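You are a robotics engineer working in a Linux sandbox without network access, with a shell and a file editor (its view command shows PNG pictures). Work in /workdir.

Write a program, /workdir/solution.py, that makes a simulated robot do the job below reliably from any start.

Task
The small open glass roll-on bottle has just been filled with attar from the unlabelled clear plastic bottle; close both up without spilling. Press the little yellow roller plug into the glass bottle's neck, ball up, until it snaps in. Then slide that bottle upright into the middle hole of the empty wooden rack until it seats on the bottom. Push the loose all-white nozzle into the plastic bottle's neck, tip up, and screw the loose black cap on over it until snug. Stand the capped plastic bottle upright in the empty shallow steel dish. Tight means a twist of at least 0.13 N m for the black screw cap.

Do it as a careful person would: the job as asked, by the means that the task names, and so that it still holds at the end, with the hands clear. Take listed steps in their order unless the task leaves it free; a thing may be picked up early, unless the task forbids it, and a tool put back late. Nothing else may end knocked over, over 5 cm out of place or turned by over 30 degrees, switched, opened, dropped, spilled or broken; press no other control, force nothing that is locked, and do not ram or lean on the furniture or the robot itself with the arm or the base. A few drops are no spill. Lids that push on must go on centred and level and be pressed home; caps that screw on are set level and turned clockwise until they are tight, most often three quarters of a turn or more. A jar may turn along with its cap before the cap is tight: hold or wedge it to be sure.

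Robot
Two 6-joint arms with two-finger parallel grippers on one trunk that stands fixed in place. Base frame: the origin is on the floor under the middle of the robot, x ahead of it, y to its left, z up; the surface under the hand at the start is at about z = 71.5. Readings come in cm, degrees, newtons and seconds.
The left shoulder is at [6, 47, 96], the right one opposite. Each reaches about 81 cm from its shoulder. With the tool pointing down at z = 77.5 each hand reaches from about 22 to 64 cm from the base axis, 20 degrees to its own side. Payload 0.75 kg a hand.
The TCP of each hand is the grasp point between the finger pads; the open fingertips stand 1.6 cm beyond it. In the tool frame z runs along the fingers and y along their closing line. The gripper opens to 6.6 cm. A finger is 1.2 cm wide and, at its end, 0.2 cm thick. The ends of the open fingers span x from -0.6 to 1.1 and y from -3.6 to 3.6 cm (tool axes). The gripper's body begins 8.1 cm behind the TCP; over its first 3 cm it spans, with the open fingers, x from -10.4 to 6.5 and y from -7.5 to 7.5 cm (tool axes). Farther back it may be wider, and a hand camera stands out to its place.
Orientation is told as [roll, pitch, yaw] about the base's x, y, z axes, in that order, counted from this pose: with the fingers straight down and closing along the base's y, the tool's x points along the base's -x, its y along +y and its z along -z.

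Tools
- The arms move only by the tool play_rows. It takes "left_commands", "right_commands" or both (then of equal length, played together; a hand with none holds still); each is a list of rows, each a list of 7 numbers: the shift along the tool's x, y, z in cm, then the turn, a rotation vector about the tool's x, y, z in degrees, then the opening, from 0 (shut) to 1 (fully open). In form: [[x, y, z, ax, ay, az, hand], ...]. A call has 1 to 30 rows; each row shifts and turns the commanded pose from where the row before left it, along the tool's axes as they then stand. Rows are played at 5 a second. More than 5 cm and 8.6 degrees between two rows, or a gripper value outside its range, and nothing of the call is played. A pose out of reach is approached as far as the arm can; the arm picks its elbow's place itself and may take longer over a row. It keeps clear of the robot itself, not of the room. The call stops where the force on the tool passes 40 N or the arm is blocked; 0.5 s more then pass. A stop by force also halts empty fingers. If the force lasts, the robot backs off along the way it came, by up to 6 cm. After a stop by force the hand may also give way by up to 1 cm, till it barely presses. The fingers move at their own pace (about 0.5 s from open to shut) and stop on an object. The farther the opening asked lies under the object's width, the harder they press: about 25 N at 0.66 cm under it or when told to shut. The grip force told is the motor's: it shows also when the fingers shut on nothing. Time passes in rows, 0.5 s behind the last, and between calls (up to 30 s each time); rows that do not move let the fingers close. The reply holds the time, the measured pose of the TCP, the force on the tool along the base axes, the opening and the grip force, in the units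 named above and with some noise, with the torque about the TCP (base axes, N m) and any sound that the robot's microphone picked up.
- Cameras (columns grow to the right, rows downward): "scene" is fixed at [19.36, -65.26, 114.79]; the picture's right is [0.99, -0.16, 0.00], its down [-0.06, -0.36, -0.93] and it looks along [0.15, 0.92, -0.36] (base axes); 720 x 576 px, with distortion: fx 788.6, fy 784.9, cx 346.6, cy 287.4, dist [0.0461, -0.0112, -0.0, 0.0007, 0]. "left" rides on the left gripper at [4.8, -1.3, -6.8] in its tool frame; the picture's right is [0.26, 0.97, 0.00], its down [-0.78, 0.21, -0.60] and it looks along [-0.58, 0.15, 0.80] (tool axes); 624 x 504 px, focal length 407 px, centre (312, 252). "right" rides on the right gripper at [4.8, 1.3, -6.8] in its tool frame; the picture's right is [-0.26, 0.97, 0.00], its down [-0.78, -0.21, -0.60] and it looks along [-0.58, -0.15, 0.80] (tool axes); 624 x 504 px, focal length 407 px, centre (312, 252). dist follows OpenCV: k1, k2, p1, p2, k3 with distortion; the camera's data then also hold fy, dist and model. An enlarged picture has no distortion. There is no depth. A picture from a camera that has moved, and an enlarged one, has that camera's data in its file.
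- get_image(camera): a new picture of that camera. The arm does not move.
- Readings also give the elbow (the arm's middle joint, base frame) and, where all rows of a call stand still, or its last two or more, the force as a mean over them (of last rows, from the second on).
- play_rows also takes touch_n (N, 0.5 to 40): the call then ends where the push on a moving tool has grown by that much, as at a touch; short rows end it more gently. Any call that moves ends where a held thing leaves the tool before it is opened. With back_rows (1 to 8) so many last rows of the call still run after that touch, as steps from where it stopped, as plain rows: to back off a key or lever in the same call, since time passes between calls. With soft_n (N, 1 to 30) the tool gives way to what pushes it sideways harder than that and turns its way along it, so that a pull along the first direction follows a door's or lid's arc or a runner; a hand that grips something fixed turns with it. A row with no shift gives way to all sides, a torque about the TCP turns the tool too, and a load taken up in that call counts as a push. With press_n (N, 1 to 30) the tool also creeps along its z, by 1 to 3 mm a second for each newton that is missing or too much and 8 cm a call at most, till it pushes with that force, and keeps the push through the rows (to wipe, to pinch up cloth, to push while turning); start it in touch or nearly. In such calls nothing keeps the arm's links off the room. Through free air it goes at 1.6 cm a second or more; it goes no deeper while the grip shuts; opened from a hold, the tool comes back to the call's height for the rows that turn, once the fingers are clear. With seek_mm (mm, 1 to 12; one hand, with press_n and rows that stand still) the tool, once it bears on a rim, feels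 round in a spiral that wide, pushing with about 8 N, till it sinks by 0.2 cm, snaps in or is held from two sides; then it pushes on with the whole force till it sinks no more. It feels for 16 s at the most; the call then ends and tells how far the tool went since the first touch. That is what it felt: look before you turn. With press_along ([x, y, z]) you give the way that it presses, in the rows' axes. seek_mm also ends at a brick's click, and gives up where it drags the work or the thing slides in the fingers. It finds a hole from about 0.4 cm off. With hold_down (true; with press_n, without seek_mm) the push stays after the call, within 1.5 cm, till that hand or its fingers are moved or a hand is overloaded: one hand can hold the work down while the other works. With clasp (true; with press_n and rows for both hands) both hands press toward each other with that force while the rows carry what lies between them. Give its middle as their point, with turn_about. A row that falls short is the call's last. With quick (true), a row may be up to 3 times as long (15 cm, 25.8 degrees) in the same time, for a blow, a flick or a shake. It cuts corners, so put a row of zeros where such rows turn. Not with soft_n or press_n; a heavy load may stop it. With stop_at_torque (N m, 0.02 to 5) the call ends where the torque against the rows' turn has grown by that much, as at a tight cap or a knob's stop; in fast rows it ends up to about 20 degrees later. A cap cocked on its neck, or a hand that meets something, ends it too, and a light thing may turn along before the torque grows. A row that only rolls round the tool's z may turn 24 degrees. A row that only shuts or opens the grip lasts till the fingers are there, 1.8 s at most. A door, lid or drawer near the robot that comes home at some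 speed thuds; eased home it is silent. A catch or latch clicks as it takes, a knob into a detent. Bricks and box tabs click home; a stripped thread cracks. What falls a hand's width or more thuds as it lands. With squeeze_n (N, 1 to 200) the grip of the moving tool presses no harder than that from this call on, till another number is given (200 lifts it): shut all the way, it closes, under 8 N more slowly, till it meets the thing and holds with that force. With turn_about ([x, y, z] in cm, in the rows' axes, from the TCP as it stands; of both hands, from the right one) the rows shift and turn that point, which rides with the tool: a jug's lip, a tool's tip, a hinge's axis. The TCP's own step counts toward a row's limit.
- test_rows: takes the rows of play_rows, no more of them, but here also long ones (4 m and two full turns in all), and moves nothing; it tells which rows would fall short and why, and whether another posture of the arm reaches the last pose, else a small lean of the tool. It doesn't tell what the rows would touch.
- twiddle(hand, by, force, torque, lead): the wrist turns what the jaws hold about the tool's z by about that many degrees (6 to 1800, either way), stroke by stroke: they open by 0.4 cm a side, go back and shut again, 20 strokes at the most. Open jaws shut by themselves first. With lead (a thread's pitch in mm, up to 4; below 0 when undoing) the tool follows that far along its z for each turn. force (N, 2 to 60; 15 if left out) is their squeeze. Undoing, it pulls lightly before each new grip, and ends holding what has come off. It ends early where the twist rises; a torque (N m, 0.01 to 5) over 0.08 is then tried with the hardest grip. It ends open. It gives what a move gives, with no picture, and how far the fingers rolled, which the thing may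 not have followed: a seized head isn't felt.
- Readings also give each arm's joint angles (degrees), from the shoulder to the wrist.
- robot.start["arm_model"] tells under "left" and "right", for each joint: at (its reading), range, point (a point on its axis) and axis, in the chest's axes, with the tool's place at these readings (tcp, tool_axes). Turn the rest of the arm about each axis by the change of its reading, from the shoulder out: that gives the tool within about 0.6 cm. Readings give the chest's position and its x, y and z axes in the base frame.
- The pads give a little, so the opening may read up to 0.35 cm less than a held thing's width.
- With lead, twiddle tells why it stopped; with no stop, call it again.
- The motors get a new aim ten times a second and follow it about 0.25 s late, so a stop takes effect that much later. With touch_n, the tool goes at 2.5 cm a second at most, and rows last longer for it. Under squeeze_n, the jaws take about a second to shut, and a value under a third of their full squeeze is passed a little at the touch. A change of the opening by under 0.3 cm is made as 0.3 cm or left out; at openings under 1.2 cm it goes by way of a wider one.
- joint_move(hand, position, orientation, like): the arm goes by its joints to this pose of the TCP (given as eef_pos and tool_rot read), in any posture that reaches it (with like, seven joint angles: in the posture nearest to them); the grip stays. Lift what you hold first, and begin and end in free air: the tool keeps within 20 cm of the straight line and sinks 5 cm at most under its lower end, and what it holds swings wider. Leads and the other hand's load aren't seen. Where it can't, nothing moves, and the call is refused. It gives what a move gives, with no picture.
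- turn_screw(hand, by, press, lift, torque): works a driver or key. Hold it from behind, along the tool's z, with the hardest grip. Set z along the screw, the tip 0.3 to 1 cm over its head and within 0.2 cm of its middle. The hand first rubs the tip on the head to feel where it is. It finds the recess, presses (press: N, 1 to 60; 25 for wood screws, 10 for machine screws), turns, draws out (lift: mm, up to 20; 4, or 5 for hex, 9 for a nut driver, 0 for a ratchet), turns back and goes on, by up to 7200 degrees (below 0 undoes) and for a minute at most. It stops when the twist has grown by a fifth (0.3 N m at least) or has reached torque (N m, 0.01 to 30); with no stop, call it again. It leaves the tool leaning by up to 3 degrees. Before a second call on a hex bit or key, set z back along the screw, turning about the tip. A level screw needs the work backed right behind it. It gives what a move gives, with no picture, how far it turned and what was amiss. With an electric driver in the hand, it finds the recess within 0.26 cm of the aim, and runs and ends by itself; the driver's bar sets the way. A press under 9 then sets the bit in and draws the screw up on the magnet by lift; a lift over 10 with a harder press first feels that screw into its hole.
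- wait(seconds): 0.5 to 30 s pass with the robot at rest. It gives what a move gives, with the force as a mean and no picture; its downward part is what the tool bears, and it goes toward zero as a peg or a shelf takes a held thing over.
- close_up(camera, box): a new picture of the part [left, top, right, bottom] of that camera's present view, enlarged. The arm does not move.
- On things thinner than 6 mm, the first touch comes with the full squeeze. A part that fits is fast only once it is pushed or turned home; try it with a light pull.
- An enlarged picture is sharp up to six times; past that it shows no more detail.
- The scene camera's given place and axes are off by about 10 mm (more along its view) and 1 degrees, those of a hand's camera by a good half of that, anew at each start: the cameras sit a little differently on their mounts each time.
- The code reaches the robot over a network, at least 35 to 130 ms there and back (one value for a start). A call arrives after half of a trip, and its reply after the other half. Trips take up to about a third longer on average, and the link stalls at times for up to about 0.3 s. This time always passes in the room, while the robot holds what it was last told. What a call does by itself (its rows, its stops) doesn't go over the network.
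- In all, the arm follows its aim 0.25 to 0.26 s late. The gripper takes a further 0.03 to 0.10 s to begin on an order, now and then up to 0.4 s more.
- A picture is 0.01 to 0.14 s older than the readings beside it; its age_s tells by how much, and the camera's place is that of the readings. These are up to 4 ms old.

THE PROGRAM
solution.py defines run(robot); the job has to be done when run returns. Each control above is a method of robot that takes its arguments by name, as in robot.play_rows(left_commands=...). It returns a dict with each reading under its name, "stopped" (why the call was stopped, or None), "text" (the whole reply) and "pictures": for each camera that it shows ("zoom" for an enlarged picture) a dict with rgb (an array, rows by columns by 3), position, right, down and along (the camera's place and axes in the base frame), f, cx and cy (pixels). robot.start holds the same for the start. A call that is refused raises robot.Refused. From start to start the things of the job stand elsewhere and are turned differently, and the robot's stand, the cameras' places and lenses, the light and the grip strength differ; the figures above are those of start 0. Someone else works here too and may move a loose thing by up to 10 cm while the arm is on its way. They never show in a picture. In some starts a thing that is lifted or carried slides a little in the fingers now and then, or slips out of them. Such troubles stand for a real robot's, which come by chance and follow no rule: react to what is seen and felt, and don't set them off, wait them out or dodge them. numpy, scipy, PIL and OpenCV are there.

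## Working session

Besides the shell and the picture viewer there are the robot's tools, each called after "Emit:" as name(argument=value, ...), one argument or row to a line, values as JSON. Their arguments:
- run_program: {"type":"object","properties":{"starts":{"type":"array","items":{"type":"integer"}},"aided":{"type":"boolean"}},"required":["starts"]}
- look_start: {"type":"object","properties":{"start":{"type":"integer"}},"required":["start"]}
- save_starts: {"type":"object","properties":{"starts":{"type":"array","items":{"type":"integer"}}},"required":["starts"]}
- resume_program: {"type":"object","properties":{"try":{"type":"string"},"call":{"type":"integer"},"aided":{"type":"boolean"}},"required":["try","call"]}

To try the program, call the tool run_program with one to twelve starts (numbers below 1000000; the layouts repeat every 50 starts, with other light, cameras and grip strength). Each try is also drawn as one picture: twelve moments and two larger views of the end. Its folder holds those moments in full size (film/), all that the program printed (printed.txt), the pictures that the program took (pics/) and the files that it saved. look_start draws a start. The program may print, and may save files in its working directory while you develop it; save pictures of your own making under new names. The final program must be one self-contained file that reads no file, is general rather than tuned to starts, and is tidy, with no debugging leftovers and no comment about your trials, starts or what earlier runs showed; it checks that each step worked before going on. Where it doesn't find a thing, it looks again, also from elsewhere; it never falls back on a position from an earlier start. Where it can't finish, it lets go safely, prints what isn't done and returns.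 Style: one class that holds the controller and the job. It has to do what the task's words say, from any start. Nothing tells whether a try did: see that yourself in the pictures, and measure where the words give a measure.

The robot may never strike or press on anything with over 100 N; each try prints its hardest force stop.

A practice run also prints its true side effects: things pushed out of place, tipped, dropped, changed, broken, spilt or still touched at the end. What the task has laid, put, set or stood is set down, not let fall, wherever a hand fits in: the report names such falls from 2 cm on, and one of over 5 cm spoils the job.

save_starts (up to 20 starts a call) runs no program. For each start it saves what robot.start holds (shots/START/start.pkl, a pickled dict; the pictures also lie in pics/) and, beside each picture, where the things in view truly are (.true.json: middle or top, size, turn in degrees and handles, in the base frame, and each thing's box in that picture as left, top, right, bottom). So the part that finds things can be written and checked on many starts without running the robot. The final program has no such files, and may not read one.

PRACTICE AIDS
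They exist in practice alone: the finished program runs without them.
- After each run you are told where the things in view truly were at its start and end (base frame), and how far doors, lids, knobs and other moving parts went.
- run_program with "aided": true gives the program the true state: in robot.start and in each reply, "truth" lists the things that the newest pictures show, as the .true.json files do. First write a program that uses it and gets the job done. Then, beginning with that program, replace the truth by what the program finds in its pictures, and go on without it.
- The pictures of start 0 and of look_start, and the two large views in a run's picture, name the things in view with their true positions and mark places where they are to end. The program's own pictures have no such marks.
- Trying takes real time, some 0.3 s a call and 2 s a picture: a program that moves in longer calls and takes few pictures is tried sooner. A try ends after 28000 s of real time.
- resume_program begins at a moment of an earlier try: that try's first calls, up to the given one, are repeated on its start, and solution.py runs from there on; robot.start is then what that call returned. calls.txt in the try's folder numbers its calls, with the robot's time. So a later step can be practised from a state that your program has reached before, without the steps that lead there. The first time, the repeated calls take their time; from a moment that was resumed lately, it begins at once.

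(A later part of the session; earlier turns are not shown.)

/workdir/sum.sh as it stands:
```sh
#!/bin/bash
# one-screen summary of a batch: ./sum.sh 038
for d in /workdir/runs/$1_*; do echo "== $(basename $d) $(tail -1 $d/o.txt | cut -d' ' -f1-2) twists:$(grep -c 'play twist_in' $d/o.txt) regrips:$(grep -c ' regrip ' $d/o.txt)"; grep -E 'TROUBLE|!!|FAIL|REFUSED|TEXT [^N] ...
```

Emit:
run_program(
  starts=[369,371,372,373,375,377,379,380,381,384,386,387],
  aided=true,
)

```text
start 369: the program ran to its end; ended at 531 s after 424 calls; force stops 0; side effects: none; picture: runs/056_start369/film.png
truly, at the start (base frame, cm): roller plug middle [38.0, 6.0, 72.3], turned -90.0 degrees; roll-on bottle middle [31.9, 4.8, 74.8], turned 9.0 degrees; third rack hole top [48.0, 6.0, 72.3], turned -90.0 degrees; plain plastic bottle middle [25.5, -16.0, 76.1], turned -158.0 degrees; steel drip dish middle [43.6, -19.6, 72.4], turned -165.0 degrees; white nozzle middle [33.0, 10.0, 72.6], turned -90.0 degrees; black screw cap middle [33.0, -16.0, 72.8], turned -90.0 degrees; bottle rack middle [48.0, 6.0, 73.0], turned -90.0 degrees; felt pen middle [51.4, 21.1, 71.9], turned 8.0 degrees; tester card middle [53.0, -19.0, 71.5], turned -95.0 degrees; syringe plunger middle [58.4, 20.3, 72.4], slid to -0.0 (shut 0.0, open 5.8); syringe middle [58.6, 22.2, 72.4], turned -96.0 degrees; small glass beaker middle [54.0, -33.0, 74.4], turned -90.0 degrees
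truly, at the end (base frame, cm): roller plug middle [47.7, 6.2, 78.9], turned -82.0 degrees; roll-on bottle middle [47.7, 6.2, 75.6], turned 38.0 degrees; third rack hole top [47.9, 6.0, 72.3], turned -90.0 degrees; plain plastic bottle middle [43.5, -19.7, 76.5], turned 88.0 degrees; steel drip dish middle [43.6, -19.6, 72.4], turned -165.0 degrees; tester card middle [31.0, -55.0, 71.5], turned -90.0 degrees; black screw cap middle [43.5, -19.7, 81.2], turned 165.0 degrees; small glass beaker middle [54.0, -33.0, 74.4], turned -90.0 degrees; sponge middle [56.0, -44.5, 72.8]; felt pen middle [51.4, 21.1, 71.9], turned 8.0 degrees; tester card middle [53.0, -19.0, 71.5], turned -95.0 degrees; kitchen scale middle [58.5, -60.5, 72.4], turned -90.0 degrees; syringe middle [58.6, 22.2, 72.4], turned -96.0 degrees
truly, parts that move: syringe plunger slides from 0 (shut) to 58 (open) mm: -0 at the start, -0 to -0 on the way, -0 at the end; kitchen scale tare button slides from 0 (shut) to 2 (open) mm: -0 at the start, -0 to -0 on the way, -0 at the end; atomiser button slides from 0 (shut) to 6 (open) mm: -0 at the start, -0 to -0 on the way, -0 at the end

start 371: the program ran to its end; ended at 689 s after 554 calls; force stops 0; side effects: none; picture: runs/056_start371/film.png
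truly, at the start (base frame, cm): roller plug middle [38.0, 11.0, 72.3], turned -90.0 degrees; roll-on bottle middle [29.8, 4.6, 74.8], turned 40.0 degrees; third rack hole top [48.0, 11.0, 72.3], turned -90.0 degrees; plain plastic bottle middle [33.0, -17.7, 76.1], turned 14.0 degrees; steel drip dish middle [44.5, -6.0, 72.4], turned -90.0 degrees; black screw cap middle [33.0, -11.0, 72.8], turned -90.0 degrees; white nozzle middle [33.0, 15.0, 72.6], turned -90.0 degrees; bottle rack middle [48.0, 11.0, 73.0], turned -90.0 degrees; tester card middle [53.0, -14.0, 71.5], turned -95.0 degrees; small glass beaker middle [54.0, -28.0, 74.4], turned -90.0 degrees; felt pen middle [51.4, 26.1, 71.9], turned 8.0 degrees; syringe plunger middle [58.4, 25.3, 72.4], slid to -0.0 (shut 0.0, open 5.8); syringe middle [58.6, 27.2, 72.4], turned -96.0 degrees; small steel funnel middle [64.0, -23.5, 73.5], turned -90.0 degrees; sponge middle [56.0, -39.5, 72.8]
truly, at the end (base frame, cm): roller plug middle [48.0, 11.2, 78.9], turned -69.0 degrees; roll-on bottle middle [48.0, 11.2, 75.6], turned 76.0 degrees; third rack hole top [48.0, 11.0, 72.3], turned -90.0 degrees; plain plastic bottle middle [44.3, -6.1, 76.5], turned -117.0 degrees; steel drip dish middle [44.5, -6.0, 72.4], turned -90.0 degrees; tester card middle [31.0, -50.0, 71.5], turned -90.0 degrees; sponge middle [56.0, -39.5, 72.8]; small glass beaker middle [54.0, -28.0, 74.4], turned -90.0 degrees; kitchen scale tare button middle [49.9, -61.0, 73.4], slid to -0.0 (shut 0.0, open 0.2); felt pen middle [51.4, 26.1, 71.9], turned 8.0 degrees; kitchen scale middle [58.5, -55.5, 72.4], turned -90.0 degrees; black screw cap middle [44.3, -6.1, 81.2], turned 169.0 degrees; white nozzle middle [44.3, -6.1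, 81.1], turned 114.0 degrees; syringe middle [58.6, 27.2, 72.4], turned -96.0 degrees; syringe plunger middle [58.4, 25.3, 72.4], slid to -0.0 (shut 0.0, open 5.8); bottle rack middle [48.0, 11.0, 73.0], turned -90.0 degrees
truly, parts that move: syringe plunger slides from 0 (shut) to 58 (open) mm: -0 at the start, -0 to -0 on the way, -0 at the end; kitchen scale tare button slides from 0 (shut) to 2 (open) mm: -0 at the start, -0 to -0 on the way, -0 at the end; atomiser button slides from 0 (shut) to 6 (open) mm: -0 at the start, -0 to -0 on the way, -0 at the end
Trouble: the right hand doesn't get into position.

start 372: the program ran to its end; ended at 550 s after 445 calls; force stops 0; side effects: none; picture: runs/056_start372/film.png
truly, at the start (base frame, cm): roller plug middle [38.0, 11.0, 72.3], turned -90.0 degrees; roll-on bottle middle [25.8, 18.0, 74.8], turned -100.0 degrees; third rack hole top [48.0, 11.0, 72.3], turned -90.0 degrees; plain plastic bottle middle [30.8, 1.6, 76.1], turned 118.0 degrees; steel drip dish middle [44.5, -6.0, 72.4], turned -90.0 degrees; black screw cap middle [33.0, -11.0, 72.8], turned -90.0 degrees; tester card middle [53.0, -14.0, 71.5], turned -95.0 degrees; white nozzle middle [33.0, 15.0, 72.6], turned -90.0 degrees; bottle rack middle [48.0, 11.0, 73.0], turned -90.0 degrees; felt pen middle [51.4, 26.1, 71.9], turned 8.0 degrees; small glass beaker middle [54.0, -28.0, 74.4], turned -90.0 degrees; syringe plunger middle [58.4, 25.3, 72.4], slid to -0.0 (shut 0.0, open 5.8); syringe middle [58.6, 27.2, 72.4], turned -96.0 degrees; small steel funnel middle [64.0, -23.5, 73.5], turned -90.0 degrees
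truly, at the end (base frame, cm): roller plug middle [48.0, 11.2, 78.9], turned -42.0 degrees; roll-on bottle middle [48.0, 11.2, 75.6], turned -119.0 degrees; third rack hole top [47.9, 11.2, 72.3], turned -90.0 degrees; plain plastic bottle middle [44.5, -6.0, 76.5], turned -35.0 degrees; steel drip dish middle [44.5, -6.0, 72.4], turned -90.0 degrees; tester card middle [31.0, -50.0, 71.5], turned -90.0 degrees; sponge middle [56.0, -39.5, 72.8]; kitchen scale tare button middle [49.9, -61.0, 73.4], slid to -0.0 (shut 0.0, open 0.2); small glass beaker middle [54.0, -28.0, 74.4], turned -90.0 degrees; felt pen middle [51.4, 26.1, 71.9], turned 8.0 degrees; kitchen scale middle [58.5, -55.5, 72.4], turned -90.0 degrees; syringe middle [58.6, 27.2, 72.4], turned -96.0 degrees; syringe plunger middle [58.4, 25.3, 72.4], slid to -0.0 (shut 0.0, open 5.8); black screw cap middle [44.5, -6.0, 81.2], turned 169.0 degrees; bottle rack middle [47.9, 11.2, 73.0], turned -90.0 degrees
truly, parts that move: syringe plunger slides from 0 (shut) to 58 (open) mm: -0 at the start, -0 to -0 on the way, -0 at the end; kitchen scale tare button slides from 0 (shut) to 2 (open) mm: -0 at the start, -0 to -0 on the way, -0 at the end

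start 373: the program ran to its end; ended at 533 s after 428 calls; force stops 0; side effects: none; picture: runs/056_start373/film.png
truly, at the start (base frame, cm): roller plug middle [38.0, 16.0, 72.3], turned -90.0 degrees; roll-on bottle middle [29.5, 11.3, 74.8], turned 102.0 degrees; third rack hole top [48.0, 16.0, 72.3], turned -90.0 degrees; plain plastic bottle middle [30.3, 2.8, 76.1], turned 95.0 degrees; steel drip dish middle [44.5, -1.0, 72.4], turned -90.0 degrees; black screw cap middle [33.0, -6.0, 72.8], turned -90.0 degrees; white nozzle middle [33.0, 20.0, 72.6], turned -90.0 degrees; tester card middle [53.0, -9.0, 71.5], turned -95.0 degrees; small glass beaker middle [54.0, -23.0, 74.4], turned -90.0 degrees; bottle rack middle [48.0, 16.0, 73.0], turned -90.0 degrees; felt pen middle [51.4, 31.1, 71.9], turned 8.0 degrees; syringe plunger middle [58.4, 30.3, 72.4], slid to -0.0 (shut 0.0, open 5.8); syringe middle [58.6, 32.2, 72.4], turned -96.0 degrees; small steel funnel middle [64.0, -18.5, 73.5], turned -90.0 degrees; sponge middle [56.0, -34.5, 72.8]; gold cap middle [50.0, 55.2, 73.0], turned -90.0 degrees
truly, at the end (base frame, cm): roller plug middle [47.9, 16.0, 78.9], turned -69.0 degrees; roll-on bottle middle [47.9, 16.0, 75.6], turned 137.0 degrees; third rack hole top [48.0, 16.0, 72.3], turned -90.0 degrees; plain plastic bottle middle [44.5, -1.0, 76.5], turned -63.0 degrees; steel drip dish middle [44.5, -1.0, 72.4], turned -90.0 degrees; tester card middle [31.0, -45.0, 71.5], turned -90.0 degrees; kitchen scale tare button middle [49.9, -56.0, 73.4], slid to -0.0 (shut 0.0, open 0.2); felt pen middle [51.4, 31.1, 71.9], turned 8.0 degrees; sponge middle [56.0, -34.5, 72.8]; small glass beaker middle [54.0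, -23.0, 74.4], turned -90.0 degrees; kitchen scale middle [58.5, -50.5, 72.4], turned -90.0 degrees; syringe middle [58.6, 32.2, 72.4], turned -96.0 degrees; bottle rack middle [48.0, 16.0, 73.0], turned -90.0 degrees; syringe plunger middle [58.4, 30.3, 72.4], slid to -0.0 (shut 0.0, open 5.8)
truly, parts that move: syringe plunger slides from 0 (shut) to 58 (open) mm: -0 at the start, -0 to -0 on the way, -0 at the end; kitchen scale tare button slides from 0 (shut) to 2 (open) mm: -0 at the start, -0 to -0 on the way, -0 at the end; atomiser button slides from 0 (shut) to 6 (open) mm: -0 at the start, -0 to -0 on the way, -0 at the end

start 375: the program ran to its end; ended at 510 s after 425 calls; force stops 0; side effects: none; picture: runs/056_start375/film.png
truly, at the start (base frame, cm): roller plug middle [38.0, 16.0, 72.3], turned -90.0 degrees; roll-on bottle middle [27.8, 12.5, 74.8], turned -55.0 degrees; third rack hole top [48.0, 16.0, 72.3], turned -90.0 degrees; plain plastic bottle middle [27.2, 5.6, 76.1], turned 61.0 degrees; steel drip dish middle [44.5, -1.0, 72.4], turned -90.0 degrees; white nozzle middle [33.0, 20.0, 72.6], turned -90.0 degrees; black screw cap middle [33.0, -6.0, 72.8], turned -90.0 degrees; bottle rack middle [48.0, 16.0, 73.0], turned -90.0 degrees; felt pen middle [51.4, 31.1, 71.9], turned 8.0 degrees; syringe plunger middle [58.4, 30.3, 72.4], slid to -0.0 (shut 0.0, open 5.8); syringe middle [58.6, 32.2, 72.4], turned -96.0 degrees; tester card middle [53.0, -9.0, 71.5], turned -95.0 degrees; gold cap middle [50.0, 55.2, 73.0], turned -90.0 degrees; gold cap middle [52.5, 56.0, 73.0], turned -90.0 degrees
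truly, at the end (base frame, cm): roller plug middle [47.9, 16.2, 78.9], turned -53.0 degrees; roll-on bottle middle [47.9, 16.2, 75.6], turned -3.0 degrees; third rack hole top [48.0, 16.1, 72.3], turned -90.0 degrees; plain plastic bottle middle [44.5, -1.0, 76.5], turned -122.0 degrees; steel drip dish middle [44.5, -1.0, 72.4], turned -90.0 degrees; tester card middle [31.0, -45.0, 71.5], turned -90.0 degrees; kitchen scale tare button middle [49.9, -56.0, 73.4], slid to -0.0 (shut 0.0, open 0.2); gold cap middle [50.0, 55.2, 73.0], turned -90.0 degrees; felt pen middle [51.4, 31.1, 71.9], turned 8.0 degrees; gold cap middle [51.0, 58.1, 73.0], turned -90.0 degrees; gold cap middle [52.5, 56.0, 73.0], turned -90.0 degrees; sponge middle [56.0, -34.5, 72.8]; steel cap dish middle [52.5, 56.0, 72.3], turned -90.0 degrees; gold cap middle [55.0, 55.2, 73.0], turned -90.0 degrees; gold cap middle [54.0, 58.1, 73.0], turned -90.0 degrees; kitchen scale middle [58.5, -50.5, 72.4], turned -90.0 degrees
truly, parts that move: syringe plunger slides from 0 (shut) to 58 (open) mm: -0 at the start, -0 to -0 on the way, -0 at the end; kitchen scale tare button slides from 0 (shut) to 2 (open) mm: -0 at the start, -0 to -0 on the way, -0 at the end

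start 377: the program ran to its end; ended at 511 s after 422 calls; force stops 0; side effects: none; picture: runs/056_start377/film.png
truly, at the start (base frame, cm): roller plug middle [43.0, 11.0, 72.3], turned -90.0 degrees; roll-on bottle middle [26.2, 5.9, 74.8], turned 92.0 degrees; third rack hole top [53.0, 11.0, 72.3], turned -90.0 degrees; plain plastic bottle middle [36.4, -0.9, 76.1], turned -155.0 degrees; steel drip dish middle [49.1, -6.2, 72.4], turned 87.0 degrees; white nozzle middle [38.0, 15.0, 72.6], turned -90.0 degrees; black screw cap middle [38.0, -11.0, 72.8], turned -90.0 degrees; bottle rack middle [53.0, 11.0, 73.0], turned -90.0 degrees; felt pen middle [56.4, 26.1, 71.9], turned 8.0 degrees; syringe plunger middle [63.4, 25.3, 72.4], slid to -0.0 (shut 0.0, open 5.8); syringe middle [63.6, 27.2, 72.4], turned -96.0 degrees
truly, at the end (base frame, cm): roller plug middle [52.9, 11.1, 78.9], turned 21.0 degrees; roll-on bottle middle [52.9, 11.1, 75.6], turned 177.0 degrees; third rack hole top [53.0, 11.0, 72.3], turned -90.0 degrees; plain plastic bottle middle [49.2, -6.4, 76.5], turned 131.0 degrees; steel drip dish middle [49.1, -6.2, 72.4], turned 87.0 degrees; tester card middle [36.0, -50.0, 71.5], turned -90.0 degrees; kitchen scale tare button middle [54.9, -61.0, 73.4], slid to -0.0 (shut 0.0, open 0.2); small glass beaker middle [59.0, -28.0, 74.4], turned -90.0 degrees; sponge middle [61.0, -39.5, 72.8]; felt pen middle [56.4, 26.1, 71.9], turned 8.0 degrees; black screw cap middle [49.2, -6.4, 81.2], turned 174.0 degrees
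truly, parts that move: syringe plunger slides from 0 (shut) to 58 (open) mm: -0 at the start, -0 to -0 on the way, -0 at the end; kitchen scale tare button slides from 0 (shut) to 2 (open) mm: -0 at the start, -0 to -0 on the way, -0 at the end

start 379: the program ran to its end; ended at 512 s after 423 calls; force stops 0; side effects: none; picture: runs/056_start379/film.png
truly, at the start (base frame, cm): roller plug middle [38.0, 11.0, 72.3], turned -90.0 degrees; roll-on bottle middle [36.9, 17.5, 74.8], turned 126.0 degrees; third rack hole top [48.0, 11.0, 72.3], turned -90.0 degrees; plain plastic bottle middle [35.7, 6.2, 76.1], turned -112.0 degrees; steel drip dish middle [43.8, -10.7, 72.4], turned -176.0 degrees; black screw cap middle [33.0, -11.0, 72.8], turned -90.0 degrees; white nozzle middle [33.0, 15.0, 72.6], turned -90.0 degrees; felt pen middle [51.4, 26.1, 71.9], turned 8.0 degrees; bottle rack middle [48.0, 11.0, 73.0], turned -90.0 degrees; syringe plunger middle [58.4, 25.3, 72.4], slid to -0.0 (shut 0.0, open 5.8); syringe middle [58.6, 27.2, 72.4], turned -96.0 degrees; tester card middle [53.0, -14.0, 71.5], turned -95.0 degrees; small glass beaker middle [54.0, -28.0, 74.4], turned -90.0 degrees; gold cap middle [50.0, 50.2, 73.0], turned -90.0 degrees; gold cap middle [51.0, 53.1, 73.0], turned -90.0 degrees; steel cap dish middle [52.5, 51.0, 72.3], turned -90.0 degrees
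truly, at the end (base frame, cm): roller plug middle [47.8, 11.0, 78.9], turned 9.0 degrees; roll-on bottle middle [47.8, 11.0, 75.6], turned 146.0 degrees; third rack hole top [47.9, 11.0, 72.3], turned -90.0 degrees; plain plastic bottle middle [43.4, -11.2, 76.5], turned 96.0 degrees; steel drip dish middle [43.8, -10.7, 72.4], turned -176.0 degrees; tester card middle [31.0, -50.0, 71.5], turned -90.0 degrees; sponge middle [56.0, -39.5, 72.8]; small glass beaker middle [54.0, -28.0, 74.4], turned -90.0 degrees; kitchen scale tare button middle [49.9, -61.0, 73.4], slid to -0.0 (shut 0.0, open 0.2); black screw cap middle [43.4, -11.2, 81.2], turned 174.0 degrees; felt pen middle [51.4, 26.1, 71.9], turned 8.0 degrees; kitchen scale middle [58.5, -55.5, 72.4], turned -90.0 degrees; syringe middle [58.6, 27.2, 72.4], turned -96.0 degrees; syringe plunger middle [58.4, 25.3, 72.4], slid to -0.0 (shut 0.0, open 5.8)
truly, parts that move: syringe plunger slides from 0 (shut) to 58 (open) mm: -0 at the start, -0 to -0 on the way, -0 at the end; kitchen scale tare button slides from 0 (shut) to 2 (open) mm: -0 at the start, -0 to -0 on the way, -0 at the end

start 380: the program ran to its end; ended at 502 s after 424 calls; force stops 0; side effects: none; picture: runs/056_start380/film.png
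truly, at the start (base frame, cm): roller plug middle [38.0, 16.0, 72.3], turned -90.0 degrees; roll-on bottle middle [35.0, 13.2, 74.8], turned 87.0 degrees; third rack hole top [48.0, 16.0, 72.3], turned -90.0 degrees; plain plastic bottle middle [30.7, 4.6, 76.1], turned -16.0 degrees; steel drip dish middle [43.5, -4.8, 72.4], turned -8.0 degrees; black screw cap middle [33.0, -6.0, 72.8], turned -90.0 degrees; tester card middle [53.0, -9.0, 71.5], turned -95.0 degrees; white nozzle middle [33.0, 20.0, 72.6], turned -90.0 degrees; felt pen middle [51.4, 31.1, 71.9], turned 8.0 degrees; bottle rack middle [48.0, 16.0, 73.0], turned -90.0 degrees; small glass beaker middle [54.0, -23.0, 74.4], turned -90.0 degrees; syringe plunger middle [58.4, 30.4, 72.4], slid to -0.0 (shut 0.0, open 5.8); syringe middle [58.5, 32.2, 72.4], turned -96.0 degrees; small steel funnel middle [64.0, -18.5, 73.5], turned -90.0 degrees; gold cap middle [50.0, 55.2, 73.0], turned -90.0 degrees; steel cap dish middle [52.5, 56.0, 72.3], turned -90.0 degrees
truly, at the end (base frame, cm): roller plug middle [48.0, 16.1, 78.9], turned 22.0 degrees; roll-on bottle middle [48.0, 16.1, 75.6], turned 113.0 degrees; third rack hole top [48.0, 16.0, 72.3], turned -90.0 degrees; plain plastic bottle middle [43.5, -4.8, 76.5], turned 175.0 degrees; steel drip dish middle [43.5, -4.8, 72.4], turned -8.0 degrees; tester card middle [31.0, -45.0, 71.5], turned -90.0 degrees; kitchen scale tare button middle [49.9, -56.0, 73.4], slid to -0.0 (shut 0.0, open 0.2); gold cap middle [50.0, 55.2, 73.0], turned -90.0 degrees; felt pen middle [51.4, 31.1, 71.9], turned 8.0 degrees; sponge middle [56.0, -34.5, 72.8]; steel cap dish middle [52.5, 56.0, 72.3], turned -90.0 degrees; small glass beaker middle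 [54.0, -23.0, 74.4], turned -90.0 degrees; kitchen scale middle [58.5, -50.5, 72.4], turned -90.0 degrees; syringe middle [58.5, 32.2, 72.4], turned -96.0 degrees; syringe plunger middle [58.4, 30.4, 72.4], slid to -0.0 (shut 0.0, open 5.8); bottle rack middle [48.0, 16.0, 73.0], turned -90.0 degrees
truly, parts that move: syringe plunger slides from 0 (shut) to 58 (open) mm: -0 at the start, -0 to -0 on the way, -0 at the end; kitchen scale tare button slides from 0 (shut) to 2 (open) mm: -0 at the start, -0 to -0 on the way, -0 at the end

start 381: the program ran to its end; ended at 506 s after 430 calls; force stops 0; side effects: none; picture: runs/056_start381/film.png
truly, at the start (base frame, cm): roller plug middle [43.0, 16.0, 72.3], turned -90.0 degrees; roll-on bottle middle [33.7, 19.1, 74.8], turned 176.0 degrees; third rack hole top [53.0, 16.0, 72.3], turned -90.0 degrees; plain plastic bottle middle [38.0, 2.2, 76.1], turned 170.0 degrees; steel drip dish middle [49.5, -1.0, 72.4], turned -90.0 degrees; white nozzle middle [38.0, 20.0, 72.6], turned -90.0 degrees; black screw cap middle [38.0, -6.0, 72.8], turned -90.0 degrees; bottle rack middle [53.0, 16.0, 73.0], turned -90.0 degrees; felt pen middle [56.4, 31.1, 71.9], turned 8.0 degrees; syringe plunger middle [63.4, 30.3, 72.4], slid to -0.0 (shut 0.0, open 5.8); syringe middle [63.6, 32.2, 72.4], turned -96.0 degrees
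truly, at the end (base frame, cm): roller plug middle [52.8, 16.1, 78.9], turned -83.0 degrees; roll-on bottle middle [52.8, 16.1, 75.6], turned -172.0 degrees; third rack hole top [53.0, 16.0, 72.3], turned -90.0 degrees; plain plastic bottle middle [49.3, -1.0, 76.5], turned 134.0 degrees; steel drip dish middle [49.5, -1.0, 72.4], turned -90.0 degrees; tester card middle [36.0, -45.0, 71.5], turned -90.0 degrees; kitchen scale tare button middle [54.9, -56.0, 73.4], slid to -0.0 (shut 0.0, open 0.2); felt pen middle [56.4, 31.1, 71.9], turned 8.0 degrees; sponge middle [61.0, -34.5, 72.8]; small glass beaker middle [59.0, -23.0, 74.4], turned -90.0 degrees; kitchen scale middle [63.5, -50.5, 72.4], turned -90.0 degrees; bottle rack middle [53.0, 16.0, 73.0], turned -90.0 degrees
truly, parts that move: syringe plunger slides from 0 (shut) to 58 (open) mm: -0 at the start, -0 to -0 on the way, -0 at the end; kitchen scale tare button slides from 0 (shut) to 2 (open) mm: -0 at the start, -0 to -0 on the way, -0 at the end

start 384: the program ran to its end; ended at 697 s after 567 calls; force stops 0; side effects: none; picture: runs/056_start384/film.png
truly, at the start (base frame, cm): roller plug middle [38.0, 16.0, 72.3], turned -90.0 degrees; roll-on bottle middle [31.2, 3.2, 74.8], turned -96.0 degrees; third rack hole top [48.0, 16.0, 72.3], turned -90.0 degrees; plain plastic bottle middle [23.4, 4.0, 76.1], turned 51.0 degrees; steel drip dish middle [44.5, -1.0, 72.4], turned -90.0 degrees; white nozzle middle [33.0, 20.0, 72.6], turned -90.0 degrees; bottle rack middle [48.0, 16.0, 73.0], turned -90.0 degrees; felt pen middle [51.4, 31.1, 71.9], turned 8.0 degrees; black screw cap middle [33.0, -6.0, 72.8], turned -90.0 degrees; syringe plunger middle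 [58.4, 30.4, 72.4], slid to -0.0 (shut 0.0, open 5.8); syringe middle [58.5, 32.2, 72.4], turned -96.0 degrees; tester card middle [53.0, -9.0, 71.5], turned -95.0 degrees; small glass beaker middle [54.0, -23.0, 74.4], turned -90.0 degrees
truly, at the end (base frame, cm): roller plug middle [48.0, 16.1, 78.9], turned -68.0 degrees; roll-on bottle middle [48.0, 16.1, 75.6], turned -57.0 degrees; third rack hole top [47.9, 16.0, 72.3], turned -90.0 degrees; plain plastic bottle middle [44.4, -0.9, 76.5], turned -7.0 degrees; steel drip dish middle [44.5, -1.0, 72.4], turned -90.0 degrees; tester card middle [31.0, -45.0, 71.5], turned -90.0 degrees; kitchen scale tare button middle [49.9, -56.0, 73.4], slid to -0.0 (shut 0.0, open 0.2); felt pen middle [51.4, 31.1, 71.9], turned 8.0 degrees; sponge middle [56.0, -34.5, 72.8]; small glass beaker middle [54.0, -23.0, 74.4], turned -90.0 degrees; kitchen scale middle [58.5, -50.5, 72.4], turned -90.0 degrees; syringe middle [58.5, 32.2, 72.4], turned -96.0 degrees; syringe plunger middle [58.4, 30.4, 72.4], slid to -0.0 (shut 0.0, open 5.8); bottle rack middle [47.9, 16.0, 73.0], turned -90.0 degrees
truly, parts that move: syringe plunger slides from 0 (shut) to 58 (open) mm: -0 at the start, -0 to -0 on the way, -0 at the end; kitchen scale tare button slides from 0 (shut) to 2 (open) mm: -0 at the start, -0 to -0 on the way, -0 at the end
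Trouble: the plastic bottle slipped from the fingers.

start 386: the program ran to its end; ended at 550 s after 436 calls; force stops 0; side effects: none; picture: runs/056_start386/film.png
truly, at the start (base frame, cm): roller plug middle [38.0, 11.0, 72.3], turned -90.0 degrees; roll-on bottle middle [35.2, 5.9, 74.8], turned -125.0 degrees; third rack hole top [48.0, 11.0, 72.3], turned -90.0 degrees; plain plastic bottle middle [22.8, 1.1, 76.1], turned 116.0 degrees; steel drip dish middle [43.9, -16.7, 72.4], turned -4.0 degrees; black screw cap middle [33.0, -11.0, 72.8], turned -90.0 degrees; white nozzle middle [33.0, 15.0, 72.6], turned -90.0 degrees; tester card middle [53.0, -14.0, 71.5], turned -95.0 degrees; small glass beaker middle [54.0, -28.0, 74.4], turned -90.0 degrees; bottle rack middle [48.0, 11.0, 73.0], turned -90.0 degrees; felt pen middle [51.4, 26.1, 71.9], turned 8.0 degrees; small steel funnel middle [64.0, -23.5, 73.5], turned -90.0 degrees; syringe plunger middle [58.4, 25.4, 72.4], slid to -0.0 (shut 0.0, open 5.8); sponge middle [56.0, -39.5, 72.8]; syringe middle [58.5, 27.2, 72.4], turned -96.0 degrees
truly, at the end (base frame, cm): roller plug middle [47.9, 11.3, 78.9], turned -130.0 degrees; roll-on bottle middle [47.9, 11.3, 75.6], turned 143.0 degrees; third rack hole top [47.9, 11.1, 72.3], turned -90.0 degrees; plain plastic bottle middle [44.1, -16.8, 76.5], turned 70.0 degrees; steel drip dish middle [43.9, -16.7, 72.4], turned -4.0 degrees; tester card middle [31.0, -50.0, 71.5], turned -90.0 degrees; black screw cap middle [44.1, -16.8, 81.2], turned 166.0 degrees; sponge middle [56.0, -39.5, 72.8]; small glass beaker middle [54.0, -28.0, 74.4], turned -90.0 degrees; kitchen scale tare button middle [49.9,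 -61.0, 73.4], slid to -0.0 (shut 0.0, open 0.2); felt pen middle [51.4, 26.1, 71.9], turned 8.0 degrees; kitchen scale middle [58.5, -55.5, 72.4], turned -90.0 degrees; syringe middle [58.5, 27.2, 72.4], turned -96.0 degrees; syringe plunger middle [58.4, 25.4, 72.4], slid to -0.0 (shut 0.0, open 5.8); bottle rack middle [47.9, 11.1, 73.0], turned -90.0 degrees
truly, parts that move: syringe plunger slides from 0 (shut) to 58 (open) mm: -0 at the start, -0 to -0 on the way, -0 at the end; kitchen scale tare button slides from 0 (shut) to 2 (open) mm: -0 at the start, -0 to -0 on the way, -0 at the end; atomiser button slides from 0 (shut) to 6 (open) mm: -0 at the start, -0 to -0 on the way, -0 at the end

start 387: the program ran to its end; ended at 685 s after 563 calls; force stops 0; side effects: none; picture: runs/056_start387/film.png
truly, at the start (base frame, cm): roller plug middle [43.0, 11.0, 72.3], turned -90.0 degrees; roll-on bottle middle [28.1, 1.5, 74.8], turned 80.0 degrees; third rack hole top [53.0, 11.0, 72.3], turned -90.0 degrees; plain plastic bottle middle [35.0, 6.1, 76.1], turned -130.0 degrees; steel drip dish middle [49.5, -6.0, 72.4], turned -90.0 degrees; black screw cap middle [38.0, -11.0, 72.8], turned -90.0 degrees; felt pen middle [56.4, 26.1, 71.9], turned 8.0 degrees; white nozzle middle [38.0, 15.0, 72.6], turned -90.0 degrees; syringe middle [63.6, 27.2, 72.4], turned -96.0 degrees; syringe plunger middle [63.4, 25.3, 72.4], slid to -0.0 (shut 0.0, open 5.8); bottle rack middle [53.0, 11.0, 73.0], turned -90.0 degrees; gold cap middle [55.0, 50.2, 73.0], turned -90.0 degrees; gold cap middle [56.0, 53.1, 73.0], turned -90.0 degrees; steel cap dish middle [57.5, 51.0, 72.3], turned -90.0 degrees; tester card middle [58.0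, -14.0, 71.5], turned -95.0 degrees; small glass beaker middle [59.0, -28.0, 74.4], turned -90.0 degrees
truly, at the end (base frame, cm): roller plug middle [53.1, 11.1, 78.9], turned -144.0 degrees; roll-on bottle middle [53.1, 11.1, 75.6], turned 76.0 degrees; third rack hole top [53.0, 11.0, 72.3], turned -90.0 degrees; plain plastic bottle middle [49.3, -6.1, 76.5], turned 93.0 degrees; steel drip dish middle [49.3, -5.9, 72.4], turned -90.0 degrees; tester card middle [36.0, -50.0, 71.5], turned -90.0 degrees; kitchen scale tare button middle [54.9, -61.0, 73.4], slid to -0.0 (shut 0.0, open 0.2); felt pen middle [56.4, 26.1, 71.9], turned 8.0 degrees; sponge middle [61.0, -39.5, 72.8]; small glass beaker middle [59.0, -28.0, 74.4], turned -90.0 degrees
truly, parts that move: syringe plunger slides from 0 (shut) to 58 (open) mm: -0 at the start, -0 to -0 on the way, -0 at the end; kitchen scale tare button slides from 0 (shut) to 2 (open) mm: -0 at the start, -0 to -0 on the way, -0 at the end
Trouble: the plastic bottle doesn't come down.
```

```bash
cd /workdir; ls; wc -l src/*.py; ./sum.sh 056 2>&1 | head -150
```

```text
__pycache__
build.sh
dev
layouts.json
m1.png
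m2.png
mont.py
pics
runs
shots
show.sh
solution.py
src
start0
sum.sh
tab.py
  1433 src/job.py
   192 src/p1_geometry.py
   405 src/p2_vision.py
   196 src/p3_control.py
   138 src/p4_looking.py
   372 src/p5_handling.py
   130 src/p6_job.py
  2866 total
== 056_start369 #424 t531 twists:15 regrips:1
== 056_start371 #554 t689 twists:15 regrips:1
#291 t349 TROUBLE screw_cap the right hand doesn't get into position approach:1044 < pick:1062 < screw_cap:1348
== 056_start372 #445 t550 twists:14 regrips:1
== 056_start373 #428 t533 twists:18 regrips:1
== 056_start375 #425 t510 twists:15 regrips:1
== 056_start377 #422 t511 twists:16 regrips:1
== 056_start379 #423 t512 twists:14 regrips:1
== 056_start380 #424 t502 twists:15 regrips:1
== 056_start381 #430 t506 twists:14 regrips:1
== 056_start384 #567 t697 twists:19 regrips:1
#173 t211 !!SLID glass -0.20 [41.15 11.51 75.65] glas[41.7, 11.4, 78.8]/0 w1.67 F[-1.4, 1.0, -9.6] Mz-0.04
#221 t262 TEXT stopped in row 1 (left hand): the held thing left the tool; the commanded pose is now the measured one 
#221 t262 TROUBLE fit_nozzle the plastic bottle slipped from the fingers check_hold:1099 < move:714 < travel:784 < haul:1118 < bring:1149 < fit_nozzle
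== 056_start386 #436 t550 twists:17 regrips:1
== 056_start387 #563 t685 twists:16 regrips:1
#398 t492 !!SLID plastic -0.88 [40.82 -2.49 72.8 ] plas[40.5, -2.7, 76.5]/0 w2.48 F[-13.2, -14.5, 0.8] Mz-0.03
#400 t495 !!SLID plastic -0.41 [49.79 -5.78 74.73] plas[49.5, -6.1, 78.0]/0 w2.45 F[-18.6, -15.8, -0.3] Mz-0.06
#404 t499 TROUBLE dish_plastic the plastic bottle doesn't come down set_down:1135 < dish_plastic:1383
```

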